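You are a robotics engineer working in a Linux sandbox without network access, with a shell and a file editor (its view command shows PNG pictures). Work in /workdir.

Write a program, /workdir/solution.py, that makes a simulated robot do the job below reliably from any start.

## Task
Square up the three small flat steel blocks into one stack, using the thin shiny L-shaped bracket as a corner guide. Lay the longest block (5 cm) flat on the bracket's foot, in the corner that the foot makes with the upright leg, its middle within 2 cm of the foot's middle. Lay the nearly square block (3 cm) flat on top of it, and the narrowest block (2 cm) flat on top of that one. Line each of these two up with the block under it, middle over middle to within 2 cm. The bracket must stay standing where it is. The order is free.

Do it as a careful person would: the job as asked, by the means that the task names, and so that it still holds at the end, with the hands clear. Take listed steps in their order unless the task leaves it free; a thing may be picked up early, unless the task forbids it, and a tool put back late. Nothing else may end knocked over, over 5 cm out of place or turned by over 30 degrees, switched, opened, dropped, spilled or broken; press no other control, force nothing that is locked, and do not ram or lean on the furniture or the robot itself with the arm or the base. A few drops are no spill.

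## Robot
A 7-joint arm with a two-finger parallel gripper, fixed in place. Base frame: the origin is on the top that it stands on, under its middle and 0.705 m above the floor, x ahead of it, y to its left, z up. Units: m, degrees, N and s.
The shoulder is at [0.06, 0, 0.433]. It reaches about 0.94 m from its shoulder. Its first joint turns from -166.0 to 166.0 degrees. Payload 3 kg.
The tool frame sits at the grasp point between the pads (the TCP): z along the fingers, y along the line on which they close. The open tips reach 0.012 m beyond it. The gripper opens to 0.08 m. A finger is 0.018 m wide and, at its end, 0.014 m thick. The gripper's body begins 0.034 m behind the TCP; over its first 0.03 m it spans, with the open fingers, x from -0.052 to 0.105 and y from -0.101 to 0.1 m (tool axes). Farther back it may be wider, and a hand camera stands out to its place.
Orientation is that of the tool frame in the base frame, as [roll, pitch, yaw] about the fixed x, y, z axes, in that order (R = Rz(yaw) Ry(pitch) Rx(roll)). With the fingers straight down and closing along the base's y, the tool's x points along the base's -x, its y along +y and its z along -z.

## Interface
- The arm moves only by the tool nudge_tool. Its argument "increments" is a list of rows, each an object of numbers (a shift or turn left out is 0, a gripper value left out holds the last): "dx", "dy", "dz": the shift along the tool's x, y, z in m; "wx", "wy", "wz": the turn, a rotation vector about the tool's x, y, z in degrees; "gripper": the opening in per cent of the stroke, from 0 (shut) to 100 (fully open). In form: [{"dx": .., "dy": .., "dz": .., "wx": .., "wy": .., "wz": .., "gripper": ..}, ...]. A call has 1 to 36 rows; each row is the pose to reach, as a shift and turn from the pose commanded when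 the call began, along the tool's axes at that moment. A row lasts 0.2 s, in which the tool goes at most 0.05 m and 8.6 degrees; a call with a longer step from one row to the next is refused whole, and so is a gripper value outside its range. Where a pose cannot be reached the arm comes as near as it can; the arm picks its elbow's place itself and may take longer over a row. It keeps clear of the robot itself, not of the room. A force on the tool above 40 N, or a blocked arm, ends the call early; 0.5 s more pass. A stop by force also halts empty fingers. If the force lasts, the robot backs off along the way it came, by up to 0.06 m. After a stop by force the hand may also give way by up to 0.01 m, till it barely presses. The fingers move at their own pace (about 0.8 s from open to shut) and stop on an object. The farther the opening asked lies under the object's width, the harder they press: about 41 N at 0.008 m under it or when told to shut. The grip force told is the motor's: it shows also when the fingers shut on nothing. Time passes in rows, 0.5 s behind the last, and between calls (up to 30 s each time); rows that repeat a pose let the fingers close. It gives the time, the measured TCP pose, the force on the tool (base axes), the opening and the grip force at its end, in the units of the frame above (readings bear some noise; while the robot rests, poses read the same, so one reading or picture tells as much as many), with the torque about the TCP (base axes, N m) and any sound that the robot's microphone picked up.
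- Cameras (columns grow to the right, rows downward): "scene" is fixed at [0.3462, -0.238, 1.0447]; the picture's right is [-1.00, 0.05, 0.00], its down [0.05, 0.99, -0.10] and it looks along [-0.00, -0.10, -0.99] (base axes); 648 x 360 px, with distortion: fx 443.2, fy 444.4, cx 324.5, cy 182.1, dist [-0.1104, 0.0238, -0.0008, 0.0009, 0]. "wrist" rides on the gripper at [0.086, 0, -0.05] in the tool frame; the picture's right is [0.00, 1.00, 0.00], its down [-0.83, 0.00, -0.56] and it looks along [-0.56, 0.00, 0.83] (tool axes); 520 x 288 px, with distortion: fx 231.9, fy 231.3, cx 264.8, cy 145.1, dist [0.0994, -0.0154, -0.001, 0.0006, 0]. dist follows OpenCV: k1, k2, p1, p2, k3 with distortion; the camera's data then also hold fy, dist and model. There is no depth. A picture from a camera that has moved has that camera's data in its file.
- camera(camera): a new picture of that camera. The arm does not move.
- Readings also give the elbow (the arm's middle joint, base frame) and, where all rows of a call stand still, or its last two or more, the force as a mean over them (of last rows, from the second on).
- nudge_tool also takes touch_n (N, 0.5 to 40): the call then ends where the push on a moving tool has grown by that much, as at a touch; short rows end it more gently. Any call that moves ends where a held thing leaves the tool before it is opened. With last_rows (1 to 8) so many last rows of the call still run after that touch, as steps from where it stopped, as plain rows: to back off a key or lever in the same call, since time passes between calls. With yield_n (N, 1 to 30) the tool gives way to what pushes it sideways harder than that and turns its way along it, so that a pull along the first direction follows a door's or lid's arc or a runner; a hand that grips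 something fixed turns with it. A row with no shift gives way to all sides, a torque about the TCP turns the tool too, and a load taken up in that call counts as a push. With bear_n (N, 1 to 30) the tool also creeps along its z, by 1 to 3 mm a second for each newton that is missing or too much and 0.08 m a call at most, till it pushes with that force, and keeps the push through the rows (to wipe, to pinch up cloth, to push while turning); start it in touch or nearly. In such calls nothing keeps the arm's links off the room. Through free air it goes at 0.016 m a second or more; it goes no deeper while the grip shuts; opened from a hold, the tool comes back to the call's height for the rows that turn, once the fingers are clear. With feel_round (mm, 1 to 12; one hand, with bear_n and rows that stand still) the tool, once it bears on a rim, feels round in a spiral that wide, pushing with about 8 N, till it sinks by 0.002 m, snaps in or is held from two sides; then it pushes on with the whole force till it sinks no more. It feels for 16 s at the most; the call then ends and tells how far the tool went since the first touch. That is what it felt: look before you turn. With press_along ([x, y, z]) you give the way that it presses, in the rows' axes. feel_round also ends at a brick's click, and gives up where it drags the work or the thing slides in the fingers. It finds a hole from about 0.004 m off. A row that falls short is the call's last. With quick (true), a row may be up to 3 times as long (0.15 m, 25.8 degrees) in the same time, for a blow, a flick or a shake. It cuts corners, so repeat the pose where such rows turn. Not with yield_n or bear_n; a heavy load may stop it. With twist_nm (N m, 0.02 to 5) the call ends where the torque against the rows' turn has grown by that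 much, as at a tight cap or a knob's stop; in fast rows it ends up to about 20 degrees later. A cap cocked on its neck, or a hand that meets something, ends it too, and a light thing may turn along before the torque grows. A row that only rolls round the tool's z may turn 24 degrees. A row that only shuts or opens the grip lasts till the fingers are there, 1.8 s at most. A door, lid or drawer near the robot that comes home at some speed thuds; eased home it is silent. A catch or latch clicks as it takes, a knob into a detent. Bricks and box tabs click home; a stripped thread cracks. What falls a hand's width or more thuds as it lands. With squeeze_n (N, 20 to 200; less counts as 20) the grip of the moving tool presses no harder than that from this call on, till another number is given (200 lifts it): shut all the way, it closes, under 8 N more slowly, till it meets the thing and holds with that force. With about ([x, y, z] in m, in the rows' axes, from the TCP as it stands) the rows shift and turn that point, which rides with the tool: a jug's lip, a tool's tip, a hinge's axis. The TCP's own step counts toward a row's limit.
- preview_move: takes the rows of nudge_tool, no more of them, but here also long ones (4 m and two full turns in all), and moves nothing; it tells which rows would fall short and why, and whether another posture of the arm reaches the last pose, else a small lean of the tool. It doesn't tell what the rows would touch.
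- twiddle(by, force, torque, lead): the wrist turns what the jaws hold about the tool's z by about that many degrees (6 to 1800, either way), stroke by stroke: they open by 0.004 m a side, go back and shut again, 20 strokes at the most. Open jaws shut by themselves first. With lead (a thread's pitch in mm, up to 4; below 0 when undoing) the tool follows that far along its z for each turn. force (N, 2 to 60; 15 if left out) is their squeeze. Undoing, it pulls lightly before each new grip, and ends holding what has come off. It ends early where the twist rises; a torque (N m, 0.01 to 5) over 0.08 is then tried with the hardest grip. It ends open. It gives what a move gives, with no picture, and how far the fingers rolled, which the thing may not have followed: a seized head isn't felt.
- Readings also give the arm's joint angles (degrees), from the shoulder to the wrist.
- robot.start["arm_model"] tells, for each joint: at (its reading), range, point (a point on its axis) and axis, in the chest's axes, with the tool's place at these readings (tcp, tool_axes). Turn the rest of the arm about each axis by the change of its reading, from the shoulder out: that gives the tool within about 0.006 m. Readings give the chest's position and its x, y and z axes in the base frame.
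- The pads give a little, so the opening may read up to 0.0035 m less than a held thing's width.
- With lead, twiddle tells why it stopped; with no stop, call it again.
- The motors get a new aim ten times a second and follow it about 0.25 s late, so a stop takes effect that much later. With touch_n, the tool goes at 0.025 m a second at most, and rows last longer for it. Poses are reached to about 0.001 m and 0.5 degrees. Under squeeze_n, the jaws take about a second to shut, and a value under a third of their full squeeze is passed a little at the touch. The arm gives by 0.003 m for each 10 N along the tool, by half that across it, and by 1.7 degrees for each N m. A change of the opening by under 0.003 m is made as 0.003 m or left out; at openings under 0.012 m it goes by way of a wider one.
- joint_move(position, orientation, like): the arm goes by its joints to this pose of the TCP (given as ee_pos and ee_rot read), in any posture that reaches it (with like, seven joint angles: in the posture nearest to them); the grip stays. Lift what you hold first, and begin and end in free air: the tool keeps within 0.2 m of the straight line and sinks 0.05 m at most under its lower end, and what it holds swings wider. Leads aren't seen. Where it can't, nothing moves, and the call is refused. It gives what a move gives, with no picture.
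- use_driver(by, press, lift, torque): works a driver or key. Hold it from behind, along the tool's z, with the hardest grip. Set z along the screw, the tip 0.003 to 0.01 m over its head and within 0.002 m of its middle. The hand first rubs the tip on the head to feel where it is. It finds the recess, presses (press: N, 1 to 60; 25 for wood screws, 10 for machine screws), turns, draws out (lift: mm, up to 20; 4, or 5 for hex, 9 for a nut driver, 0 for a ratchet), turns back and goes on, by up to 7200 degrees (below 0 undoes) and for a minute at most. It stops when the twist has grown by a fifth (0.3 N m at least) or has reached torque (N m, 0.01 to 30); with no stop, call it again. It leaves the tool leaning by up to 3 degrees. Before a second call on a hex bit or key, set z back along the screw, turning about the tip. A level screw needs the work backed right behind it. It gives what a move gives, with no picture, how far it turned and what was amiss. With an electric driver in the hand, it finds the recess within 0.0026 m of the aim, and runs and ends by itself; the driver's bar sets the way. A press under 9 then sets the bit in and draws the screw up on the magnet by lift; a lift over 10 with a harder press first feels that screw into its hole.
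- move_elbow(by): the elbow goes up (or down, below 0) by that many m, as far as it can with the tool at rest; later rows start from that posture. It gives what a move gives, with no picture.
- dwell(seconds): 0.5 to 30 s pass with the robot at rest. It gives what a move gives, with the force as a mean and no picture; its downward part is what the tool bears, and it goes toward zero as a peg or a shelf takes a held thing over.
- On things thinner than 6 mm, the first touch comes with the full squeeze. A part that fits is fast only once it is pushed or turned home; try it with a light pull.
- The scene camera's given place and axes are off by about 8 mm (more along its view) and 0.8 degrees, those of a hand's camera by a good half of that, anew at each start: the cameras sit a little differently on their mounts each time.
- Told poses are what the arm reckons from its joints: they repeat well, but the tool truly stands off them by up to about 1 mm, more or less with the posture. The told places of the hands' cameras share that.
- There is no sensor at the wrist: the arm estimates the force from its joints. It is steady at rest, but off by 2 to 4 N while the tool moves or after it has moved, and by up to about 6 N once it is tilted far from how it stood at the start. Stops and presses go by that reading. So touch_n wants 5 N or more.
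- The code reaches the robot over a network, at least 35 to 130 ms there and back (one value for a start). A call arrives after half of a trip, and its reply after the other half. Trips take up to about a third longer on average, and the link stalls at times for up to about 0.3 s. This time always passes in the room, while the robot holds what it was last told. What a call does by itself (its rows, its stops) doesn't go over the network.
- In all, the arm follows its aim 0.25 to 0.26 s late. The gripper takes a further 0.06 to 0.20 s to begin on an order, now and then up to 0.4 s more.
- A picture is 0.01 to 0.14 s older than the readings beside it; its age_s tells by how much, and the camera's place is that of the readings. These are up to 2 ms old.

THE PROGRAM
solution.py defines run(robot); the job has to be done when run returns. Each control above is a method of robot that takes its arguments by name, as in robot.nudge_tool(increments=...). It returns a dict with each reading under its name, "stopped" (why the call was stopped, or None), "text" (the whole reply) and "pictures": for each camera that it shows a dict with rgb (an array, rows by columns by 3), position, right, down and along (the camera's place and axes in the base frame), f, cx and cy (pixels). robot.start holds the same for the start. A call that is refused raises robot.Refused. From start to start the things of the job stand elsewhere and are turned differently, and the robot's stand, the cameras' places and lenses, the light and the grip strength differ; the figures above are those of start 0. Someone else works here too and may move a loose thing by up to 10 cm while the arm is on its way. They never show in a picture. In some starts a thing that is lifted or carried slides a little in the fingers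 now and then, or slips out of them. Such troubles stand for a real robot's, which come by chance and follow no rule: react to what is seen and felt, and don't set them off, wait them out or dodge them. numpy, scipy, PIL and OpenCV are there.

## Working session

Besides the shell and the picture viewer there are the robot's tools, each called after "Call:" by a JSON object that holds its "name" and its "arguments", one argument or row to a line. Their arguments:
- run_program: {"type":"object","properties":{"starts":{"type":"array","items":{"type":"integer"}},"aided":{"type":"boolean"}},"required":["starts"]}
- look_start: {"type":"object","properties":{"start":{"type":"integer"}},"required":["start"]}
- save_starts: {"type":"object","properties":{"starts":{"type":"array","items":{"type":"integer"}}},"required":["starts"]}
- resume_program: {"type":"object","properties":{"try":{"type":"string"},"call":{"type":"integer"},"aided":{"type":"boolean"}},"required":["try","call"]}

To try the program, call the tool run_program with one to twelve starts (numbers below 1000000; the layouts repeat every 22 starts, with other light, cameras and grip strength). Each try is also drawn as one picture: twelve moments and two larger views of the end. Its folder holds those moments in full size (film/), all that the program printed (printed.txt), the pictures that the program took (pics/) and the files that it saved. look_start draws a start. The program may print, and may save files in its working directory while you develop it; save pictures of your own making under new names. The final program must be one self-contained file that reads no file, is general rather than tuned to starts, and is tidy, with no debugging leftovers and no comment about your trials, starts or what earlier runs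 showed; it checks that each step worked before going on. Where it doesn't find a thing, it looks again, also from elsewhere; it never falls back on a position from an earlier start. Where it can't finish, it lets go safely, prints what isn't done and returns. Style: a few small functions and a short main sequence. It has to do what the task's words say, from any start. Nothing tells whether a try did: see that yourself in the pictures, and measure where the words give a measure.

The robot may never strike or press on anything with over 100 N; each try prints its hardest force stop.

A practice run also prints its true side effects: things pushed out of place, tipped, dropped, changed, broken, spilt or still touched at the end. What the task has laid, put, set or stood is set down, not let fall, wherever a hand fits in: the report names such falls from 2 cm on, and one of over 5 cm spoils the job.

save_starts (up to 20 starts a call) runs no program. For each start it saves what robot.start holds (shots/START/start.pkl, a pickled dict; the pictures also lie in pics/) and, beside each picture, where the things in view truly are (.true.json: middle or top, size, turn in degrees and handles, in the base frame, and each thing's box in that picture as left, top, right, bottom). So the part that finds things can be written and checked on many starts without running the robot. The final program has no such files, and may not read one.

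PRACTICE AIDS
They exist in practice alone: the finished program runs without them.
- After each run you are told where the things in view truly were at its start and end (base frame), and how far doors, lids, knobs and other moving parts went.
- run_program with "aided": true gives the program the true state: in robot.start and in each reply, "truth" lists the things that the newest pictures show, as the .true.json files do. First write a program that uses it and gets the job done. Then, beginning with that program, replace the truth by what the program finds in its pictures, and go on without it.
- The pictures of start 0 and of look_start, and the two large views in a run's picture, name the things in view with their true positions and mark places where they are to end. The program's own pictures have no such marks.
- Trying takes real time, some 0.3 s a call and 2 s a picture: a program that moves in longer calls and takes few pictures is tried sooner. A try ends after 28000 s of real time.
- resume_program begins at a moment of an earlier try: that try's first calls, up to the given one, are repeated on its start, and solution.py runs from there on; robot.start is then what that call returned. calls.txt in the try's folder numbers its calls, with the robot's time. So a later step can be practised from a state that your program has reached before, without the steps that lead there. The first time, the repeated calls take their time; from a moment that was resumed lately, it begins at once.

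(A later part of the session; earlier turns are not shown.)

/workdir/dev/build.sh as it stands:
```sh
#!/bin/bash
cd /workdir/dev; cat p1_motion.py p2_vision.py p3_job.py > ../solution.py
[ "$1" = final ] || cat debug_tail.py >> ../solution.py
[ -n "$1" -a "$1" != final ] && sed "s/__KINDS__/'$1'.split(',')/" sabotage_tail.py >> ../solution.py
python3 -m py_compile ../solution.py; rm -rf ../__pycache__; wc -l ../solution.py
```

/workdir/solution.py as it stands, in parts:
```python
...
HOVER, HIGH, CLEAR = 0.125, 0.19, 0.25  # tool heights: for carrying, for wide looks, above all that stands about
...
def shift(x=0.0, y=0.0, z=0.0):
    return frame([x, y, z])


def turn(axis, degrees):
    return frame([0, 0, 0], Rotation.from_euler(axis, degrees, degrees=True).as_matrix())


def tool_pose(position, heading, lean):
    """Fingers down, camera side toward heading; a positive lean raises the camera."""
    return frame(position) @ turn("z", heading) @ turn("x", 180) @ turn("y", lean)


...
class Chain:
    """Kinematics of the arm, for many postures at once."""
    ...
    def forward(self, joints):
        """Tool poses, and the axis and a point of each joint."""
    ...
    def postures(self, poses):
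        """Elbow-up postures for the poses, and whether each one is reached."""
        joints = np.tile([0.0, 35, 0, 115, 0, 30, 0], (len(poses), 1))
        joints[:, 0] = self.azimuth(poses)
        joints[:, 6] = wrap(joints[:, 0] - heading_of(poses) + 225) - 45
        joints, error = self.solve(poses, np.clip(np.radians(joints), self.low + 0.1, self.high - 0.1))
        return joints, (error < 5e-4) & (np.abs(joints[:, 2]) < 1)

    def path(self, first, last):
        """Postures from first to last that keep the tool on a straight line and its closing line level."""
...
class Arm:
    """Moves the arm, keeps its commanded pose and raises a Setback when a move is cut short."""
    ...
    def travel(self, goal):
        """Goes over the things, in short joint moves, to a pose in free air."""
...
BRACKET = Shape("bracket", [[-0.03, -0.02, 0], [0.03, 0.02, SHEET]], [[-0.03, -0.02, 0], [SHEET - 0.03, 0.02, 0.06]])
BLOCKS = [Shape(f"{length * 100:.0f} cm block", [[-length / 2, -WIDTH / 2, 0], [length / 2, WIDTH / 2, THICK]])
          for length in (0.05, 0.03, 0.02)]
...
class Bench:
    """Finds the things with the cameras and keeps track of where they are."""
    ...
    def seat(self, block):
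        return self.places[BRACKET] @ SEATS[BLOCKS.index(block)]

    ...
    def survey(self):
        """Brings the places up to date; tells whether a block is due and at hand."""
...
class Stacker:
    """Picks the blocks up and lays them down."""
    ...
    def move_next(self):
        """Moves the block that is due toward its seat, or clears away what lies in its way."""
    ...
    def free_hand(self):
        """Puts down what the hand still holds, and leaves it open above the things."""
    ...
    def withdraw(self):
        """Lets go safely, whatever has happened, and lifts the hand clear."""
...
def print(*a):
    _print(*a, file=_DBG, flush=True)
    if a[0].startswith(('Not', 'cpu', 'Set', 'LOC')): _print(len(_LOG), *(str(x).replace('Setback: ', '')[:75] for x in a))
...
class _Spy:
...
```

Call:
{"name": "resume_program", "arguments": {
  "try": "030_start370",
  "call": 37,
  "aided": true
}}

```text
start 370: the program crashed; ended at 61 s after 0 calls; force stops 0; side effects: gauge block is still touched; picture: runs/034_start370/film.png
truly, at the start (base frame, m): 50 mm gauge block middle [0.882, -0.108, 0.005], turned 118.0 degrees; angle bracket middle [0.615, -0.042, 0.03], turned 154.0 degrees; 30 mm gauge block middle [0.296, -0.108, 0.005], turned -82.0 degrees; 20 mm gauge block middle [0.679, 0.018, 0.005], turned 6.0 degrees; turntable switch middle [0.786, 0.208, 0.039], slid to 0.0 (shut 0.0, open 0.018); lens shutter middle [0.376, 0.307, 0.037], slid to 0.0 (shut 0.0, open 0.034); turntable plate middle [0.72, 0.33, 0.037], turned to 0.0 degrees (shut 0.0, open 360.0); scanning turntable middle [0.72, 0.315, 0.015], turned 0.0 degrees; scanner power key middle [0.211, 0.198, 0.07], slid to -0.0 (shut 0.0, open 0.002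); red scanner panel middle [0.251, 0.32, 0.05], turned 0.0 degrees; primed door hinge half middle [0.91, 0.22, 0.029], turned 20.0 degrees
truly, at the end (base frame, m): 50 mm gauge block middle [0.878, -0.011, 0.113], turned 109.0 degrees; angle bracket middle [0.615, -0.042, 0.03], turned 154.0 degrees; 30 mm gauge block middle [0.296, -0.108, 0.005], turned -82.0 degrees; turntable switch middle [0.786, 0.208, 0.039], slid to 0.0 (shut 0.0, open 0.018); primed door hinge half middle [0.91, 0.22, 0.029], turned 20.0 degrees; microfibre cloth middle [1.127, 0.248, 0.003], its own corners [[1.027, 0.145, 0.003], [1.224, 0.146, 0.003], [1.224, 0.344, 0.003], [1.027, 0.343, 0.004]], 100% lying open; scanning turntable middle [0.72, 0.315, 0.015], turned 0.0 degrees; cast bearing flange middle [0.92, 0.36, 0.025], turned 0.0 degrees; turntable plate middle [0.72, 0.33, 0.037], turned to 0.0 degrees (shut 0.0, open 360.0)
truly, parts that move: turntable switch slides from 0 (shut) to 18 (open) mm: 0 at the start, 0 to 0 on the way, 0 at the end; lens shutter slides from 0 (shut) to 34 (open) mm: 0 at the start, 0 to 0 on the way, 0 at the end; turntable plate turns from 0 (shut) to 360 (open) degrees: 0 at the start, 0 to 0 on the way, 0 at the end; scanner power key slides from 0 (shut) to 2 (open) mm: -0 at the start, -0 to -0 on the way, -0 at the end
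0 Set joints [-15.4, 69.7, 19.6, 67.8, -21.8, 16.4, -185.9] [ 0.888 -0.008  0.125]
Traceback (most recent call last):
  File "solution.py", line 1073, in run
    for like in ch.path(q, posture): print(np.degrees(like).round(), ch.forward(like[None])[0][0][:3, 3])
                                     ~~~~~^^^^^^^^^^^^^^^^^^^^^^^^^^^^^^^^^^^^^^^^^^^^^^^^^^^^^^^^^^^^^^^
  File "solution.py", line 1010, in print
    if a[0].startswith(('Not', 'cpu', 'Set', 'LOC')): _print(len(_LOG), *(str(x).replace('Setback: ', '')[:75] for x in a))
       ^^^^^^^^^^^^^^^
AttributeError: 'numpy.ndarray' object has no attribute 'startswith'
```

```bash
cat /workdir/runs/034_start370/debug.txt | cut -c1-250
```

```text
Set joints [-15.4, 69.7, 19.6, 67.8, -21.8, 16.4, -185.9] [ 0.888 -0.008  0.125]
range [[-164.0, 164.0], [-99.0, 99.0], [-164.0, 164.0], [6.0, 174.0], [-164.0, 164.0], [-33.0, 179.0], [-209.0, 119.0]]
goal [ -1.  59.   2.  72.  -2.  49. -46.]
[  -8.   65.   10.   71.  -21.   21. -154.] [ 0.8733 -0.0059  0.1253]
```

```bash
cd /workdir/dev; ./build.sh; cat >> ../solution.py <<'E'
def run(robot):
    arm = Arm(robot); ch = arm.chain
    q = np.radians(robot.start['joint angles'])
    print('Set joints', robot.start['joint angles'], arm.pose[:3, 3].round(3))
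    for hd in (0, 180):
        goal = shift(0.804, 0.006) @ tool_pose([0, 0, HOVER], 60 + hd, 30)
        posture, ok = ch.postures(goal[None]); posture = posture[0]
        print('goal', np.degrees(posture).round(), ok)
        for like in ch.path(q, posture): print('  ', np.degrees(like).round(), ch.forward(like[None])[0][0][:3, 3])
    best = None
    for hd in range(0, 360, 30):
        goal = shift(0.804, 0.006) @ tool_pose([0, 0, HOVER], hd, 30)
        posture, ok = ch.postures(goal[None]); print('h', hd, np.degrees(posture[0]).round(), ok)
    goal = shift(0.804, 0.006) @ tool_pose([0, 0, HOVER], 60, 30)
    try: arm.travel(goal); print('Set ok')
    except Setback as s: print(f'Setback: {s}')
E
```

```text
1064 ../solution.py
```

Call:
{"name": "resume_program", "arguments": {
  "try": "030_start370",
  "call": 37,
  "aided": true
}}

```text
start 370: the program ran to its end; ended at 62 s after 1 calls; force stops 0; side effects: gauge block is still touched; picture: runs/035_start370/film.png
truly, at the start (base frame, m): 50 mm gauge block middle [0.882, -0.108, 0.005], turned 118.0 degrees; angle bracket middle [0.615, -0.042, 0.03], turned 154.0 degrees; 30 mm gauge block middle [0.296, -0.108, 0.005], turned -82.0 degrees; 20 mm gauge block middle [0.679, 0.018, 0.005], turned 6.0 degrees; turntable switch middle [0.786, 0.208, 0.039], slid to 0.0 (shut 0.0, open 0.018); lens shutter middle [0.376, 0.307, 0.037], slid to 0.0 (shut 0.0, open 0.034); turntable plate middle [0.72, 0.33, 0.037], turned to 0.0 degrees (shut 0.0, open 360.0); scanning turntable middle [0.72, 0.315, 0.015], turned 0.0 degrees; scanner power key middle [0.211, 0.198, 0.07], slid to -0.0 (shut 0.0, open 0.002); red scanner panel middle [0.251, 0.32, 0.05], turned 0.0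 degrees; primed door hinge half middle [0.91, 0.22, 0.029], turned 20.0 degrees
truly, at the end (base frame, m): 50 mm gauge block middle [0.878, -0.012, 0.113], turned 109.0 degrees; angle bracket middle [0.615, -0.042, 0.03], turned 154.0 degrees; 30 mm gauge block middle [0.296, -0.108, 0.005], turned -82.0 degrees; turntable switch middle [0.786, 0.208, 0.039], slid to 0.0 (shut 0.0, open 0.018); primed door hinge half middle [0.91, 0.22, 0.029], turned 20.0 degrees; microfibre cloth middle [1.127, 0.248, 0.003], its own corners [[1.027, 0.145, 0.003], [1.224, 0.146, 0.003], [1.224, 0.344, 0.003], [1.027, 0.343, 0.004]], 100% lying open; scanning turntable middle [0.72, 0.315, 0.015], turned 0.0 degrees; cast bearing flange middle [0.92, 0.36, 0.025], turned 0.0 degrees; turntable plate middle [0.72, 0.33, 0.037], turned to 0.0 degrees (shut 0.0, open 360.0)
truly, parts that move: turntable switch slides from 0 (shut) to 18 (open) mm: 0 at the start, 0 to 0 on the way, 0 at the end; lens shutter slides from 0 (shut) to 34 (open) mm: 0 at the start, 0 to 0 on the way, 0 at the end; turntable plate turns from 0 (shut) to 360 (open) degrees: 0 at the start, 0 to 0 on the way, 0 at the end; scanner power key slides from 0 (shut) to 2 (open) mm: -0 at the start, -0 to -0 on the way, -0 at the end
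0 Set joints [-15.4, 69.7, 19.6, 67.8, -21.8, 16.4, -185.9] [ 0.888 -0.008  0.125]
0 a move was refused: it found no way there; nothing moved
```

```bash
cat /workdir/runs/035_start370/debug.txt | cut -c1-250
```

```text
Set joints [-15.4, 69.7, 19.6, 67.8, -21.8, 16.4, -185.9] [ 0.888 -0.008  0.125]
goal [ -1.  59.   2.  72.  -2.  49. -46.] [ True]
   [  -8.   65.   10.   71.  -21.   21. -154.] [ 0.8734 -0.0059  0.1253]
   [  1.  64.   1.  63. -13.  51. -84.] [0.8313 0.0013 0.1251]
goal [ -29.   71.   45.   70.  -51.   59. -206.] [ True]
   [ -27.   71.   40.   68.  -41.   50. -202.] [0.8271 0.002  0.1251]
h 0 [ -46.   90.   75.   78.  -89.   69. -207.] [False]
h 30 [ -84.   75.   69.   98.  -87.   20. -207.] [False]
h 60 [ -1.  59.   2.  72.  -2.  49. -46.] [ True]
h 90 [ -1.  59.   2.  72.  -3.  49. -76.] [ True]
h 120 [  -1.   59.    2.   72.   -3.   49. -106.] [ True]
h 150 [  -1.   59.    2.   72.   -3.   48. -136.] [ True]
h 180 [  -1.   59.    2.   72.   -2.   48. -166.] [ True]
h 210 [  -1.   59.    2.   72.   -3.   48. -196.] [ True]
h 240 [ -29.   71.   45.   70.  -51.   59. -206.] [ True]
h 270 [ -41.   93.   79.   70.  -90.   78. -207.] [False]
h 300 [ -43.   91.   77.   74.  -90.   74. -207.] [False]
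h 330 [ -46.   93.   79.   76.  -93.   73. -207.] [False]
REFUSED from [ -15.   70.   20.   68.  -22.   16. -186.] [ 0.888 -0.008  0.125] to [  -8.   65.   10.   71.  -21.   21. -154.] [ 0.873 -0.006  0.125] h 178 lean 6 aim [0.804 0.006 0.125] h 60 lean 30
Setback: a move was refused: it found no way there; nothing moved
```

```bash
cd /workdir/dev; ./build.sh; cat >> ../solution.py <<'E'
def run(robot):
    arm = Arm(robot); ch = arm.chain
    q = np.radians(robot.start['joint angles']); p0 = arm.pose.copy()
    goal = shift(0.804, 0.006) @ tool_pose([0, 0, HOVER], 60, 30)
    posture = ch.postures(goal[None])[0][0]
    way = ch.path(q, posture)
    def jm(name, stop, like=None):
        k = {} if like is None else dict(like=np.degrees(like).tolist())
        try:
            r = robot.joint_move(position=stop[:3, 3].tolist(), orientation=Rotation.from_matrix(stop[:3, :3]).as_euler("xyz", degrees=True).tolist(), **k)
            print(name, 'ok', np.round(r['joint angles']), r['ee_pos'], r['t']); return r
        except robot.Refused as e: print(name, 'refused', e)
    def back(): jm('   back', p0, q)
    w0 = ch.forward(way[:1])[0][0]
    print('fk err', ch.forward(q[None])[0][0][:3, 3] - p0[:3, 3], 'rot', robot.start['ee_rot'], Rotation.from_matrix(w0[:3, :3]).as_euler("xyz", degrees=True))
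    change = np.linalg.inv(p0) @ w0
    change = np.r_[change[:3, 3], Rotation.from_matrix(change[:3, :3]).as_rotvec(degrees=True)]
    print('preview', robot.preview_move(increments=[dict(zip(("dx", "dy", "dz", "wx", "wy", "wz"), change.tolist()))])['text'])
    jm('same', p0, q)
    if jm('w0 like', w0, way[0]): back()
    if jm('w0 like again', w0, way[0]): back()
    if jm('w0 nolike', w0): back()
    if jm('w0 up', shift(z=0.03) @ w0, way[0]): back()
    if jm('w0 in', shift(x=-0.02) @ w0, way[0]): back()
    if jm('w1', ch.forward(way[1:2])[0][0], way[1]): back()
    if jm('goal', goal, posture): back()
E
```

```text
1064 ../solution.py
```

Call:
{"name": "resume_program", "arguments": {
  "try": "030_start370",
  "call": 37,
  "aided": true
}}

```text
start 370: the program ran to its end; ended at 63 s after 9 calls; force stops 0; side effects: gauge block is still touched; picture: runs/036_start370/film.png
truly, at the start (base frame, m): 50 mm gauge block middle [0.882, -0.108, 0.005], turned 118.0 degrees; angle bracket middle [0.615, -0.042, 0.03], turned 154.0 degrees; 30 mm gauge block middle [0.296, -0.108, 0.005], turned -82.0 degrees; 20 mm gauge block middle [0.679, 0.018, 0.005], turned 6.0 degrees; turntable switch middle [0.786, 0.208, 0.039], slid to 0.0 (shut 0.0, open 0.018); lens shutter middle [0.376, 0.307, 0.037], slid to 0.0 (shut 0.0, open 0.034); turntable plate middle [0.72, 0.33, 0.037], turned to 0.0 degrees (shut 0.0, open 360.0); scanning turntable middle [0.72, 0.315, 0.015], turned 0.0 degrees; scanner power key middle [0.211, 0.198, 0.07], slid to -0.0 (shut 0.0, open 0.002); red scanner panel middle [0.251, 0.32, 0.05], turned 0.0 degrees; primed door hinge half middle [0.91, 0.22, 0.029], turned 20.0 degrees
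truly, at the end (base frame, m): 50 mm gauge block middle [0.878, -0.012, 0.113], turned 109.0 degrees; angle bracket middle [0.615, -0.042, 0.03], turned 154.0 degrees; 30 mm gauge block middle [0.296, -0.108, 0.005], turned -82.0 degrees; turntable switch middle [0.786, 0.208, 0.039], slid to 0.0 (shut 0.0, open 0.018); primed door hinge half middle [0.91, 0.22, 0.029], turned 20.0 degrees; microfibre cloth middle [1.127, 0.248, 0.003], its own corners [[1.027, 0.145, 0.003], [1.224, 0.146, 0.003], [1.224, 0.344, 0.003], [1.027, 0.343, 0.004]], 100% lying open; scanning turntable middle [0.72, 0.315, 0.015], turned 0.0 degrees; cast bearing flange middle [0.92, 0.36, 0.025], turned 0.0 degrees; turntable plate middle [0.72, 0.33, 0.037], turned to 0.0 degrees (shut 0.0, open 360.0)
truly, parts that move: turntable switch slides from 0 (shut) to 18 (open) mm: 0 at the start, 0 to 0 on the way, 0 at the end; lens shutter slides from 0 (shut) to 34 (open) mm: 0 at the start, 0 to 0 on the way, 0 at the end; turntable plate turns from 0 (shut) to 360 (open) degrees: 0 at the start, 0 to 0 on the way, 0 at the end; scanner power key slides from 0 (shut) to 2 (open) mm: -0 at the start, -0 to -0 on the way, -0 at the end
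```

```bash
cat /workdir/runs/036_start370/debug.txt | cut -c1-450
```

```text
fk err [ 0.0003 -0.0002  0.0007] rot [179.9, -30.2, 12.4] [179.9955  -5.6484 178.0411]
preview would fall short: row 1 (row 1: joint 2, 7 at its end (1 is at the shoulder); short by 0.01 m and 134.0 degrees; no clear posture reaches the last pose from here; it does with the tool turned by [-1.0, -30.0, 0.0] degrees about the base axes)
same ok [ -15.   70.   20.   68.  -22.   16. -186.] [0.8879, -0.0084, 0.1247] 62.3
w0 like refused it found no way there; nothing moved
w0 like again refused it found no way there; nothing moved
w0 nolike refused it found no way there; nothing moved
w0 up refused it found no way there; nothing moved
w0 in refused it found no way there; nothing moved
w1 refused it found no way there; nothing moved
goal refused it found no way there; nothing moved
```

```bash
cd /workdir/dev; python3 - <<'E'
import pickle
for s in (0,1,10):
    st=pickle.load(open(f'/workdir/shots/{s}/start.pkl','rb')); m=st['arm_model']; print(m['tool_axes'], m['tcp'], m['at'], st['ee_rot'], st['chest axes'])
E
./build.sh; cat >> ../solution.py <<'E'
def run(robot):
    arm = Arm(robot); ch = arm.chain
    ch.home[:3, :3] = Rotation.from_matrix(np.array(robot.start['arm_model']['tool_axes']).T).as_matrix()
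    q = np.radians(robot.start['joint angles']); p0 = arm.pose.copy()
    print('model', str(robot.start['arm_model']['at']), 'fk err', (np.linalg.inv(ch.forward(q[None])[0][0]) @ p0).round(3).tolist())
    for hd in (-30, 60):
        goal = shift(0.804, 0.006) @ tool_pose([0, 0, HOVER], hd, 30)
        posture, ok = ch.postures(goal[None]); posture = posture[0]
        print('goal', np.degrees(posture).round(), ok)
        for like in ch.path(q, posture): print('  ', np.degrees(like).round(), ch.forward(like[None])[0][0][:3, 3])
    try: arm.travel(goal); print('Set ok')
    except Setback as s: print(f'Setback: {s}')
E
```

```text
[[-1.0, 0.0008, 0.0], [0.0008, 1.0, 0.0], [0.0, 0.0, -1.0]] [0.162, -0.4814, -0.2066] [-77.98, 11.31, -0.06, 139.13, 0.03, 29.56, -78.01] [-180.0, 0.0, 180.0] [[1.0, 0.0004, 0.0], [-0.0004, 1.0, 0.0], [0.0, 0.0, 1.0]]
[[-1.0, -0.0013, -0.0005], [-0.0013, 1.0, 0.0003], [0.0005, 0.0003, -1.0]] [0.5093, 0.1637, -0.1953] [19.91, 7.91, 0.1, 141.81, -0.01, 30.24, 19.94] [-180.0, 0.0, -179.9] [[1.0, 0.0, 0.0], [0.0, 1.0, 0.0], [0.0, 0.0, 1.0]]
[[-1.0, 0.0001, -0.0005], [0.0001, 1.0, 0.0001], [0.0005, 0.0001, -1.0]] [0.5432, 0.0961, -0.2318] [11.31, 15.04, -0.06, 138.88, 0.04, 26.05, 11.23] [180.0, 0.0, 180.0] [[1.0, 0.0, 0.0], [0.0, 1.0, 0.0], [0.0, 0.0, 1.0]]
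1064 ../solution.py
```

Call:
{"name": "resume_program", "arguments": {
  "try": "030_start370",
  "call": 37,
  "aided": true
}}

```text
start 370: the program ran to its end; ended at 65 s after 3 calls; force stops 0; side effects: gauge block is still touched; picture: runs/037_start370/film.png
truly, at the start (base frame, m): 50 mm gauge block middle [0.882, -0.108, 0.005], turned 118.0 degrees; angle bracket middle [0.615, -0.042, 0.03], turned 154.0 degrees; 30 mm gauge block middle [0.296, -0.108, 0.005], turned -82.0 degrees; 20 mm gauge block middle [0.679, 0.018, 0.005], turned 6.0 degrees; turntable switch middle [0.786, 0.208, 0.039], slid to 0.0 (shut 0.0, open 0.018); lens shutter middle [0.376, 0.307, 0.037], slid to 0.0 (shut 0.0, open 0.034); turntable plate middle [0.72, 0.33, 0.037], turned to 0.0 degrees (shut 0.0, open 360.0); scanning turntable middle [0.72, 0.315, 0.015], turned 0.0 degrees; scanner power key middle [0.211, 0.198, 0.07], slid to -0.0 (shut 0.0, open 0.002); red scanner panel middle [0.251, 0.32, 0.05], turned 0.0 degrees; primed door hinge half middle [0.91, 0.22, 0.029], turned 20.0 degrees
truly, at the end (base frame, m): 50 mm gauge block middle [0.865, 0.0, 0.113], turned 54.0 degrees; angle bracket middle [0.615, -0.042, 0.03], turned 154.0 degrees; 30 mm gauge block middle [0.296, -0.108, 0.005], turned -82.0 degrees; 20 mm gauge block middle [0.679, 0.018, 0.005], turned 6.0 degrees; primed door hinge half middle [0.91, 0.22, 0.029], turned 20.0 degrees; scanning turntable middle [0.72, 0.315, 0.015], turned 0.0 degrees; microfibre cloth middle [1.127, 0.248, 0.003], its own corners [[1.027, 0.145, 0.003], [1.224, 0.146, 0.003], [1.224, 0.344, 0.003], [1.027, 0.343, 0.004]], 100% lying open; turntable plate middle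 [0.72, 0.33, 0.037], turned to 0.0 degrees (shut 0.0, open 360.0); cast bearing flange middle [0.92, 0.36, 0.025], turned 0.0 degrees
truly, parts that move: turntable switch slides from 0 (shut) to 18 (open) mm: 0 at the start, 0 to 0 on the way, 0 at the end; lens shutter slides from 0 (shut) to 34 (open) mm: 0 at the start, 0 to 0 on the way, 0 at the end; turntable plate turns from 0 (shut) to 360 (open) degrees: 0 at the start, 0 to 0 on the way, 0 at the end; scanner power key slides from 0 (shut) to 2 (open) mm: -0 at the start, -0 to -0 on the way, -0 at the end
0 a move was refused: it found no way there; nothing moved
```

```bash
cat /workdir/runs/037_start370/debug.txt | cut -c1-450
```

```text
model [9.79, 9.14, 0.05, 137.28, -0.01, 33.51, 9.81] fk err [[1.0, -0.001, -0.001, -0.001], [0.001, 1.0, -0.001, -0.0], [0.001, 0.001, 1.0, 0.001], [0.0, 0.0, 0.0, 1.0]]
goal [  19.   56.  -21.   94.  -11.    9. -129.] [ True]
   [  -4.   61.    3.   81.  -18.    8. -163.] [ 0.8566 -0.003   0.1252]
   [  11.   57.  -13.   90.  -14.    7. -141.] [0.825  0.0024 0.1251]
goal [-18.  57.  19.  85.  24.  30.  91.] [ True]
   [  -3.   66.    2.   70.  -24.   15. -150.] [ 0.8818 -0.0073  0.1253]
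   [   8.   67.  -11.   66.  -26.   29. -111.] [ 0.8734 -0.0059  0.1253]
   [  2.  73.  -1.  46.  -6.  65. -10.] [ 0.8378 -0.0002  0.1227]
   [-7. 73. 10. 46.  3. 68. 24.] [0.8277 0.0021 0.1233]
REFUSED from [   8.   66.  -10.   67.  -27.   29. -111.] [ 0.873 -0.006  0.125] to [  2.  73.  -1.  46.  -6.  65. -10.] [ 0.838 -0.     0.123] h -166 lean 5 aim [0.804 0.006 0.125] h 60 lean 30
Setback: a move was refused: it found no way there; nothing moved
```

```bash
cd /workdir/dev; cat >> debug_tail.py <<'E'
_chain0 = Chain.__init__
def _chain(self, start):
    _chain0(self, start)
    self.home[:3, :3] = Rotation.from_matrix(np.array(start['arm_model']['tool_axes']).T).as_matrix()
Chain.__init__ = _chain
E
./build.sh; cat >> ../solution.py <<'E'
def run(robot):
    arm = Arm(robot); ch = arm.chain
    def jm(name, like):
        like = np.radians(like); stop = ch.forward(like[None])[0][0]
        try:
            r = robot.joint_move(position=stop[:3, 3].tolist(), like=np.degrees(like).tolist(), orientation=Rotation.from_matrix(stop[:3, :3]).as_euler("xyz", degrees=True).tolist())
            print(name, np.degrees(like).round(), 'ok', np.round(r['joint angles']), r['ee_pos']); return r
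        except robot.Refused as e: print(name, np.degrees(like).round(), 'refused', stop[:3, 3])
    for base in ([2, 73, -1, 46, -6, 65, -10], [2, 62, -1, 46, -6, 30, -60], [2, 62, 20, 46, -30, 45, -60]):
        for q4 in (70, 62, 56, 52, 49, 46, 42, 38, 32):
            q = np.array(base, float); q[1] -= (q4 - 46) * 0.62; q[3] = q4
            jm('bend', q)
E
```

```text
1069 ../solution.py
```

Call:
{"name": "resume_program", "arguments": {
  "try": "030_start370",
  "call": 37,
  "aided": true
}}

```text
start 370: the program ran to its end; ended at 92 s after 27 calls; force stops 0; side effects: gauge block tipped; gauge block is still touched; gauge block doesn't lie flat; picture: runs/038_start370/film.png
truly, at the start (base frame, m): 50 mm gauge block middle [0.882, -0.108, 0.005], turned 118.0 degrees; angle bracket middle [0.615, -0.042, 0.03], turned 154.0 degrees; 30 mm gauge block middle [0.296, -0.108, 0.005], turned -82.0 degrees; 20 mm gauge block middle [0.679, 0.018, 0.005], turned 6.0 degrees; turntable switch middle [0.786, 0.208, 0.039], slid to 0.0 (shut 0.0, open 0.018); lens shutter middle [0.376, 0.307, 0.037], slid to 0.0 (shut 0.0, open 0.034); turntable plate middle [0.72, 0.33, 0.037], turned to 0.0 degrees (shut 0.0, open 360.0); scanning turntable middle [0.72, 0.315, 0.015], turned 0.0 degrees; scanner power key middle [0.211, 0.198, 0.07], slid to -0.0 (shut 0.0, open 0.002); red scanner panel middle [0.251, 0.32, 0.05], turned 0.0 degrees; primed door hinge half middle [0.91, 0.22, 0.029], turned 20.0 degrees
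truly, at the end (base frame, m): 50 mm gauge block middle [0.963, 0.138, 0.344], turned -8.0 degrees; angle bracket middle [0.615, -0.042, 0.03], turned 154.0 degrees; 30 mm gauge block middle [0.296, -0.108, 0.005], turned -82.0 degrees; 20 mm gauge block middle [0.679, 0.018, 0.005], turned 6.0 degrees; primed door hinge half middle [0.91, 0.22, 0.029], turned 20.0 degrees; turntable switch middle [0.786, 0.208, 0.039], slid to 0.0 (shut 0.0, open 0.018); microfibre cloth middle [1.127, 0.248, 0.003], its own corners [[1.027, 0.145, 0.003], [1.224, 0.146, 0.003], [1.224, 0.344, 0.003], [1.027, 0.343, 0.004]], 100% lying open; cast bearing flange middle [0.92, 0.36, 0.025], turned 0.0 degrees; turntable plate middle [0.72, 0.33, 0.037], turned to 0.0 degrees (shut 0.0, open 360.0); scanning turntable middle [0.72, 0.315, 0.015], turned 0.0 degrees
truly, parts that move: turntable switch slides from 0 (shut) to 18 (open) mm: 0 at the start, 0 to 0 on the way, 0 at the end; lens shutter slides from 0 (shut) to 34 (open) mm: 0 at the start, 0 to 0 on the way, 0 at the end; turntable plate turns from 0 (shut) to 360 (open) degrees: 0 at the start, 0 to 0 on the way, 0 at the end; scanner power key slides from 0 (shut) to 2 (open) mm: -0 at the start, -0 to -0 on the way, -0 at the end
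```

```bash
cat /workdir/runs/038_start370/debug.txt | cut -c1-450; cd /workdir/dev; ./build.sh; cat >> ../solution.py <<'E'
def run(robot):
    robot = _Spy(robot)
    arm = Arm(robot); bench = Bench(arm); st = Stacker(arm, bench)
    print('Set joints', robot.start['joint angles'])
    bench.mount = np.eye(4)
    bench.places[BRACKET] = shift(0.769, 0.047) @ turn('z', -147)
    bench.places[BLOCKS[0]] = bench.seat(BLOCKS[0])
    bench.places[BLOCKS[2]] = shift(0.572, 0.078) @ turn('z', -126)
    bench.table += [np.array(p) for p in ([0.879, 0.083], [0.769, 0.047], [0.421, 0.105], [0.572, 0.078])]
    bench.tumbled.add(BLOCKS[1]); bench.traces[BLOCKS[1]] = np.array([0.321, 0.039])
    for _ in range(12):
        try:
            st.free_hand(); bench.survey(); st.move_next(); break
        except Setback as s: print(f'Setback: {s}')
    st.withdraw()
E
```

```text
bend [  2.  58.  -1.  70.  -6.  65. -10.] ok [  2.  58.  -1.  70.  -6.  64. -10.] [0.7641, -0.002, 0.1367]
bend [  2.  63.  -1.  62.  -6.  65. -10.] ok [  2.  63.  -1.  62.  -6.  65. -10.] [0.792, -0.0013, 0.1304]
bend [  2.  67.  -1.  56.  -6.  65. -10.] ok [  2.  67.  -1.  56.  -6.  65. -10.] [0.8102, 0.0001, 0.1269]
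bend [  2.  69.  -1.  52.  -6.  65. -10.] ok [  2.  69.  -1.  52.  -6.  65. -10.] [0.8214, 0.0012, 0.1244]
bend [  2.  71.  -1.  49.  -6.  65. -10.] ok [  2.  71.  -1.  49.  -6.  65. -10.] [0.8287, 0.0014, 0.1225]
bend [  2.  73.  -1.  46.  -6.  65. -10.] ok [  2.  73.  -1.  46.  -6.  65. -10.] [0.8359, 0.0019, 0.1213]
bend [  2.  75.  -1.  42.  -6.  65. -10.] ok [  2.  75.  -1.  42.  -6.  65. -10.] [0.8449, 0.0027, 0.1185]
bend [  2.  78.  -1.  38.  -6.  65. -10.] ok [  2.  78.  -1.  39.  -6.  64. -10.] [0.8523, 0.003, 0.1159]
bend [  2.  82.  -1.  32.  -6.  65. -10.] ok [  2.  81.  -1.  33.  -6.  64. -10.] [0.8623, 0.005, 0.1144]
bend [  2.  47.  -1.  70.  -6.  30. -60.] ok [  2.  47.  -1.  70.  -7.  30. -59.] [0.9133, 0.016, 0.3604]
bend [  2.  52.  -1.  62.  -6.  30. -60.] ok [  2.  52.  -0.  62.  -7.  30. -60.] [0.9371, 0.0182, 0.3653]
bend [  2.  56.  -1.  56.  -6.  30. -60.] ok [  2.  56.  -0.  56.  -7.  30. -60.] [0.9517, 0.0181, 0.368]
bend [  2.  58.  -1.  52.  -6.  30. -60.] ok [  2.  58.  -1.  52.  -7.  30. -60.] [0.9606, 0.0193, 0.3701]
bend [  2.  60.  -1.  49.  -6.  30. -60.] ok [  2.  60.  -1.  49.  -7.  30. -60.] [0.9667, 0.02, 0.3728]
bend [  2.  62.  -1.  46.  -6.  30. -60.] ok [  2.  62.  -0.  47.  -7.  30. -60.] [0.9718, 0.0205, 0.3735]
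bend [  2.  64.  -1.  42.  -6.  30. -60.] ok [  2.  64.  -1.  42.  -7.  30. -60.] [0.9783, 0.0213, 0.3755]
bend [  2.  67.  -1.  38.  -6.  30. -60.] ok [  2.  67.  -1.  38.  -7.  30. -60.] [0.9835, 0.0216, 0.3769]
bend [  2.  71.  -1.  32.  -6.  30. -60.] ok [  2.  70.  -1.  33.  -7.  30. -59.] [0.9893, 0.0231, 0.38]
bend [  2.  47.  20.  70. -30.  45. -60.] ok [  2.  47.  20.  70. -30.  45. -60.] [0.8562, 0.206, 0.3437]
bend [  2.  52.  20.  62. -30.  45. -60.] ok [  2.  52.  19.  62. -29.  45. -60.] [0.8848, 0.1951, 0.3463]
bend [  2.  56.  20.  56. -30.  45. -60.] ok [  3.  56.  19.  56. -29.  45. -61.] [0.9044, 0.1837, 0.3474]
bend [  2.  58.  20.  52. -30.  45. -60.] ok [  3.  58.  18.  52. -28.  45. -60.] [0.9155, 0.1764, 0.3486]
bend [  2.  60.  20.  49. -30.  45. -60.] ok [  3.  60.  18.  49. -28.  44. -60.] [0.9239, 0.1697, 0.348]
bend [  2.  62.  20.  46. -30.  45. -60.] ok [  3.  62.  18.  46. -28.  45. -61.] [0.9315, 0.1628, 0.3495]
bend [  2.  64.  20.  42. -30.  45. -60.] ok [  3.  64.  18.  42. -27.  45. -61.] [0.9408, 0.1523, 0.3487]
bend [  2.  67.  20.  38. -30.  45. -60.] ok [  3.  66.  17.  38. -27.  44. -61.] [0.949, 0.1426, 0.3487]
bend [  2.  71.  20.  32. -30.  45. -60.] ok [  3.  70.  17.  34. -26.  44. -61.] [0.9588, 0.1242, 0.3473]
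1069 ../solution.py
```

Call:
{"name": "resume_program", "arguments": {
  "try": "031_start409",
  "call": 120,
  "aided": true
}}

```text
start 409: the program ran to its end; ended at 374 s after 118 calls; force stops 0; side effects: gauge block tipped; picture: runs/039_start409/film.png
truly, at the start (base frame, m): 50 mm gauge block middle [0.879, 0.083, 0.005], turned 32.0 degrees; angle bracket middle [0.769, 0.047, 0.03], turned -147.0 degrees; 30 mm gauge block middle [0.421, 0.105, 0.005], turned 87.0 degrees; 20 mm gauge block middle [0.572, 0.078, 0.005], turned -126.0 degrees
truly, at the end (base frame, m): 50 mm gauge block middle [0.771, 0.048, 0.007], turned 33.0 degrees; angle bracket middle [0.769, 0.047, 0.03], turned -147.0 degrees; 30 mm gauge block middle [0.3, 0.045, 0.005], turned -68.0 degrees; 20 mm gauge block middle [0.572, 0.078, 0.005], turned -126.0 degrees; scanner power key middle [0.411, 0.198, 0.07], slid to -0.0 (shut 0.0, open 0.002); scanner scan key middle [0.411, 0.238, 0.07], slid to -0.0 (shut 0.0, open 0.002); red scanner panel middle [0.451, 0.32, 0.05], turned 0.0 degrees; battery latch middle [0.406, 0.405, 0.106], turned to 0.0 degrees (shut 0.0, open 90.0); lens shutter middle [0.576, 0.307, 0.037], slid to 0.0 (shut 0.0, open 0.034); battery pack middle [0.406, 0.425, 0.084], turned 0.0 degrees
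truly, parts that move: turntable switch slides from 0 (shut) to 18 (open) mm: 0 at the start, 0 to 0 on the way, 0 at the end; turntable plate turns from 0 (shut) to 360 (open) degrees: 0 at the start, 0 to 0 on the way, 0 at the end; battery latch turns from 0 (shut) to 90 (open) degrees: 0 at the start, 0 to 0 on the way, 0 at the end; scanner power key slides from 0 (shut) to 2 (open) mm: -0 at the start, -0 to -0 on the way, -0 at the end; scanner scan key slides from 0 (shut) to 2 (open) mm: -0 at the start, -0 to -0 on the way, -0 at the end; lens shutter slides from 0 (shut) to 34 (open) mm: 0 at the start, 0 to 0 on the way, 0 at the end
0 Set joints [6.5, 47.7, -1.3, 94.4, 1.6, 37.7, 61.3]
3 LOCATE 3 cm block [0.3189 0.0419 0.0128] yaw -108.6 tilt 89 support 0.79
3 LOCATED up -0.01 [-0.09, -0.24]
5 the 3 cm block is not where it was
9 LOCATE 3 cm block [0.3238 0.0342 0.0124] yaw 109.7 tilt 90 support 0.73
9 LOCATED up 0.00 [0.0, -0.03]
9 a move was refused: it found no way there; nothing moved
9 a move was refused: it found no way there; nothing moved
9 a move was refused: it found no way there; nothing moved
9 a move was refused: it found no way there; nothing moved
9 a move was refused: it found no way there; nothing moved
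9 a move was refused: it found no way there; nothing moved
9 a move was refused: it found no way there; nothing moved
9 a move was refused: it found no way there; nothing moved
11 a block slipped out of the fingers
19 LOCATE 3 cm block [0.3659 -0.0095 -0.0013] yaw 51.6 tilt 4 support 0.88
19 LOCATED up -1.00 [0.0, -1.72]
21 a move was refused: it found no way there; nothing moved
21 a move was refused: it found no way there; nothing moved
```

```bash
cat /workdir/runs/039_start409/debug.txt | cut -c1-250
```

```text
Set joints [6.5, 47.7, -1.3, 94.4, 1.6, 37.7, 61.3]
  pic 0 t=202.8 at [0.319 0.043 0.19 ] h 123 lean 20 ['look_at', 'follow', 'find']
     seen [('2 cm block', '[0.5707 0.0783 0.0000] yaw 54.7', '0.93 1.00', False)]
REFUSED from [ 18.   3. -14. 172. -40.  17.  37.] [0.313 0.028 0.148] to [ 37.  17. -48. 172. -74. -12.  41.] [0.295 0.023 0.131] h -156 lean 1 aim [0.293 0.021 0.125] h -147 lean 0
  pic 1 t=209.5 at [0.339 0.011 0.125] h -57 lean 0 ['look_at', 'follow', 'find']
     seen [('2 cm block', '[0.3205 0.0410 0.0000] yaw -61.6', '0.68 1.00', False)]
  pic 2 t=212.8 at [0.349 0.057 0.125] h 33 lean 0 ['look_at', 'follow', 'find']
LOCATE 3 cm block [0.3189 0.0419 0.0128] yaw -108.6 tilt 89 support 0.79
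LOCATED up -0.01 [-0.09, -0.24]
PLAN 3 cm block from [0.3237 0.0342 0.0129] yaw 71.4 to [0.3978 0.0361 0.0157] yaw 60.0 aside False span 0.035 lean 40 offset [ 0.006 -0.   ] cost 12.56
EDGE []
  pic 3 t=225.2 at [0.327 0.028 0.125] h 122 lean 49 ['confirm', 'pick', 'move_next']
     refit 3 cm block n=1 support 0.86 moved [-6.6  0.7 -0. ] -1.8
  pic 4 t=230.2 at [0.327 0.028 0.049] h 122 lean 49 ['confirm', 'pick', 'move_next']
     refit 3 cm block n=1 support 0.38 moved [ 0.3 -0.7  0. ] -1.5
Setback: the 3 cm block is not where it was
  pic 5 t=235.6 at [0.32  0.037 0.19 ] h 142 lean 20 ['look_at', 'follow', 'find']
  pic 6 t=237.5 at [0.334 0.041 0.125] h -148 lean 20 ['look_at', 'follow', 'find']
     seen [('2 cm block', '[0.3287 0.0251 0.0000] yaw -58.2', '0.47 1.00', False)]
  pic 7 t=239.7 at [0.33  0.001 0.125] h -78 lean 0 ['look_at', 'follow', 'find']
     seen [('2 cm block', '[0.3197 0.0473 0.0000] yaw -60.5', '0.68 1.00', False), ('3 cm block', '[0.3950 0.1801 0.0000] yaw 5.3', '0.58 0.57', False)]
  pic 8 t=243.7 at [0.352 0.052 0.125] h 32 lean 0 ['look_at', 'follow', 'find']
LOCATE 3 cm block [0.3238 0.0342 0.0124] yaw 109.7 tilt 90 support 0.73
LOCATED up 0.00 [0.0, -0.03]
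PLAN 3 cm block from [0.3238 0.0342 0.0124] yaw -70.3 to [0.7711 0.0484 0.0115] yaw -147.0 aside False span 0.035 lean -30 offset [0.0144 0.    ] cost 5.95
EDGE []
REFUSED from [  34.   24.  -35.  172.  -42.  -27. -150.] [0.347 0.051 0.125] to [  62.   32.  -55.  172.  -45.  -31. -121.] [0.342 0.051 0.125] h -2 lean 11 aim [0.316 0.048 0.125] h -59 lean 60
Setback: a move was refused: it found no way there; nothing moved
PLAN 3 cm block from [0.3238 0.0342 0.0124] yaw -70.3 to [0.7711 0.0484 0.0115] yaw -147.0 aside False span 0.035 lean -30 offset [0.0144 0.    ] cost 5.95
EDGE []
REFUSED from [  34.   23.  -35.  172.  -42.  -27. -150.] [0.347 0.051 0.125] to [  66.   34.  -58.  172.  -46.  -31. -116.] [0.343 0.05  0.126] h -4 lean 12 aim [0.316 0.048 0.125] h -59 lean 60
Setback: a move was refused: it found no way there; nothing moved
PLAN 3 cm block from [0.3238 0.0342 0.0124] yaw -70.3 to [0.7711 0.0484 0.0115] yaw -147.0 aside False span 0.035 lean -30 offset [0.0144 0.    ] cost 5.95
EDGE []
REFUSED from [  34.   23.  -35.  172.  -42.  -27. -150.] [0.347 0.051 0.125] to [  66.   34.  -58.  172.  -46.  -31. -116.] [0.342 0.051 0.126] h -4 lean 12 aim [0.316 0.048 0.125] h -59 lean 60
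Setback: a move was refused: it found no way there; nothing moved
PLAN 3 cm block from [0.3238 0.0342 0.0124] yaw -70.3 to [0.7711 0.0484 0.0115] yaw -147.0 aside False span 0.035 lean -30 offset [0.0144 0.    ] cost 5.95
EDGE []
REFUSED from [  34.   23.  -35.  172.  -42.  -27. -150.] [0.347 0.051 0.125] to [  66.   34.  -57.  172.  -46.  -31. -116.] [0.342 0.05  0.125] h -4 lean 12 aim [0.316 0.048 0.125] h -59 lean 60
Setback: a move was refused: it found no way there; nothing moved
PLAN 3 cm block from [0.3238 0.0342 0.0124] yaw -70.3 to [0.4000 0.0392 0.0026] yaw -90.0 aside False span 0.035 lean -40 offset [0.0144 0.    ] cost 8.20
EDGE []
REFUSED from [  34.   23.  -35.  172.  -42.  -27. -150.] [0.347 0.051 0.125] to [  67.   35.  -58.  172.  -46.  -31. -112.] [0.341 0.05  0.125] h -8 lean 12 aim [0.316 0.048 0.125] h -59 lean 48
Setback: a move was refused: it found no way there; nothing moved
PLAN 3 cm block from [0.3238 0.0342 0.0124] yaw -70.3 to [0.7711 0.0484 0.0115] yaw -147.0 aside False span 0.035 lean -30 offset [0.0144 0.    ] cost 5.95
EDGE []
REFUSED from [  34.   23.  -35.  172.  -42.  -27. -150.] [0.347 0.051 0.125] to [  66.   34.  -57.  172.  -46.  -31. -116.] [0.342 0.05  0.125] h -4 lean 12 aim [0.316 0.048 0.125] h -59 lean 60
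Setback: a move was refused: it found no way there; nothing moved
PLAN 3 cm block from [0.3238 0.0342 0.0124] yaw -70.3 to [0.4000 0.0392 0.0026] yaw -90.0 aside False span 0.035 lean -40 offset [0.0144 0.    ] cost 8.20
EDGE []
REFUSED from [  34.   23.  -35.  172.  -42.  -27. -150.] [0.347 0.051 0.125] to [  68.   35.  -58.  172.  -46.  -31. -112.] [0.341 0.051 0.125] h -8 lean 12 aim [0.316 0.048 0.125] h -59 lean 48
Setback: a move was refused: it found no way there; nothing moved
PLAN 3 cm block from [0.3238 0.0342 0.0124] yaw -70.3 to [0.7711 0.0484 0.0115] yaw -147.0 aside False span 0.035 lean -30 offset [0.0144 0.    ] cost 5.95
EDGE []
REFUSED from [  34.   23.  -35.  172.  -42.  -26. -150.] [0.347 0.051 0.125] to [  67.   34.  -58.  172.  -46.  -31. -116.] [0.342 0.05  0.126] h -4 lean 12 aim [0.316 0.048 0.125] h -59 lean 60
Setback: a move was refused: it found no way there; nothing moved
PLAN 3 cm block from [0.3238 0.0342 0.0124] yaw 109.7 to [0.3208 0.0413 0.0051] yaw -120.0 aside False span 0.035 lean 60 offset [-0.0144  0.    ] cost 10.50
EDGE []
  pic 9 t=278.2 at [0.316 0.047 0.125] h 121 lean -29 ['confirm', 'pick', 'move_next']
     refit 3 cm block n=1 support 0.89 moved [-2.9  1.7  0. ] -0.7
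  pic 10 t=282.9 at [0.316 0.047 0.057] h 121 lean -29 ['confirm', 'pick', 'move_next']
     refit 3 cm block n=1 support 0.74 moved [0.3 1.6 0. ] -0.3
     lower touch=False z 0.0269 goal 0.0269 F [-1.3, 1.4, 0.1]
RAMP from [0.316 0.047 0.027] need [0. 0. 0.] got [0. 0.]
RAMP from [0.325 0.049 0.024] need [0. 0. 0.] got [0. 0.]
     STOP joint_move 295.0 [0.327, 0.0488, 0.1269] the held thing left the tool; the commanded pose is now the measured one None
Setback: a block slipped out of the fingers
  pic 11 t=303.8 at [0.772 0.049 0.125] h 33 lean 0 ['look_at', 'circle', 'review']
  pic 12 t=306.5 at [0.77  0.008 0.125] h -57 lean 0 ['look_at', 'circle', 'review']
  pic 13 t=309.6 at [0.741 0.029 0.125] h -147 lean 0 ['look_at', 'circle', 'review']
  pic 14 t=312.7 at [0.734 0.064 0.125] h 123 lean 0 ['look_at', 'circle', 'review']
     refit bracket n=4 support 0.75 moved [0.2 0.5 0. ] -0.7
     refit stack n=4 support 0.79 moved [0.2 0.7 0. ] -0.4
     refit top face n=4 support 0.85 moved [0.5 0.5 0. ] -0.2
REVIEW 1 [array([ 0.3, -0.2,  0. ])]
  pic 15 t=317.4 at [0.324 0.052 0.19 ] h 143 lean 20 ['look_at', 'follow', 'find']
     seen [('3 cm block', '[0.3655 -0.0090 0.0000] yaw 50.5', '0.93 1.00', False)]
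  pic 16 t=319.2 at [0.337 0.056 0.125] h -147 lean 20 ['look_at', 'follow', 'find']
     seen [('3 cm block', '[0.3651 -0.0097 0.0000] yaw 51.1', '0.93 1.00', False), ('3 cm block', '[0.3989 0.1818 0.0000] yaw -90.4', '0.63 0.57', False)]
  pic 17 t=321.5 at [0.334 0.016 0.125] h -77 lean 0 ['look_at', 'follow', 'find']
     seen [('3 cm block', '[0.3663 -0.0105 0.0000] yaw 52.1', '0.80 1.00', False), ('2 cm block', '[0.4399 0.1626 0.0000] yaw -90.0', '0.57 0.52', False)]
  pic 18 t=325.5 at [0.355 0.067 0.125] h 33 lean 0 ['look_at', 'follow', 'find']
     seen [('3 cm block', '[0.3661 -0.0086 0.0000] yaw 52.7', '0.83 1.00', False)]
LOCATE 3 cm block [0.3659 -0.0095 -0.0013] yaw 51.6 tilt 4 support 0.88
LOCATED up -1.00 [0.0, -1.72]
PLAN 3 cm block from [0.3654 -0.0098 0.0077] yaw 51.6 to [0.2778 0.0439 0.0182] yaw 30.0 aside False span 0.030 lean -50 offset [-0.     0.007] cost 5.05
EDGE [(90, 0.13), (90, 0.14)]
  pic 19 t=339.1 at [ 0.37  -0.014  0.125] h 157 lean 48 ['confirm', 'pick', 'move_next']
     refit 3 cm block n=1 support 0.93 moved [-0.5 -0.4  0. ] 1.8
  pic 20 t=344.4 at [ 0.37  -0.015  0.044] h 155 lean 48 ['confirm', 'pick', 'move_next']
     refit 3 cm block n=1 support 0.91 moved [-0.8  0.1  0. ] -0.2
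     lower touch=True z 0.0172 goal 0.0144 F [1.2, 1.8, 2.6]
RAMP from [ 0.369 -0.015  0.017] need [-0.     0.011  0.   ] got [-0.     0.011]
RAMP from [0.275 0.049 0.026] need [0. 0. 0.] got [0. 0.]
REFUSED from [ 77.  27. -23. 171.  76.  -9.  36.] [0.291 0.04  0.125] to [116.  43. -35. 171.  81.   3.  61.] [0.275 0.049 0.125] h 120 lean -35 aim [0.275 0.049 0.125] h 120 lean -35
Setback: a move was refused: it found no way there; nothing moved
RAMP from [0.289 0.035 0.026] need [0. 0. 0.] got [0. 0.]
REFUSED from [  8.  17.  25. 172.  71. -13. -58.] [0.292 0.039 0.125] to [  14.   11.    6.  167.  107.   10. -113.] [0.291 0.038 0.125] h -154 lean -6 aim [0.289 0.035 0.125] h -30 lean -35
Setback: a move was refused: it found no way there; nothing moved
RAMP from [0.329 0.035 0.026] need [0. 0. 0.] got [0. 0.]
REFUSED from [  8.  17.  25. 172.  71. -13. -58.] [0.292 0.039 0.125] to [ -13.   11.   18.  166.   62.   22. -167.] [0.318 0.036 0.125] h -69 lean -24 aim [0.329 0.035 0.125] h -30 lean -35
RAMP from [0.25  0.04  0.026] need [0. 0. 0.] got [0. 0.]
REFUSED from [  8.  17.  25. 172.  71. -13. -58.] [0.292 0.039 0.125] to [  -4.    8.   12.  172.   48.   24. -176.] [0.263 0.04  0.125] h -44 lean -26 aim [0.25  0.04  0.125] h -0 lean -35
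RAMP from [0.249 0.035 0.026] need [0. 0. 0.] got [0. 0.]
REFUSED from [  8.  17.  25. 172.  71. -13. -58.] [0.292 0.039 0.125] to [  -6.    8.   12.  172.   68.   25. -177.] [0.264 0.036 0.126] h -65 lean -27 aim [0.249 0.035 0.125] h -30 lean -35
     lower touch=True z 0.0312 goal 0.0000 F [-0.8, 0.8, 0.4]
```

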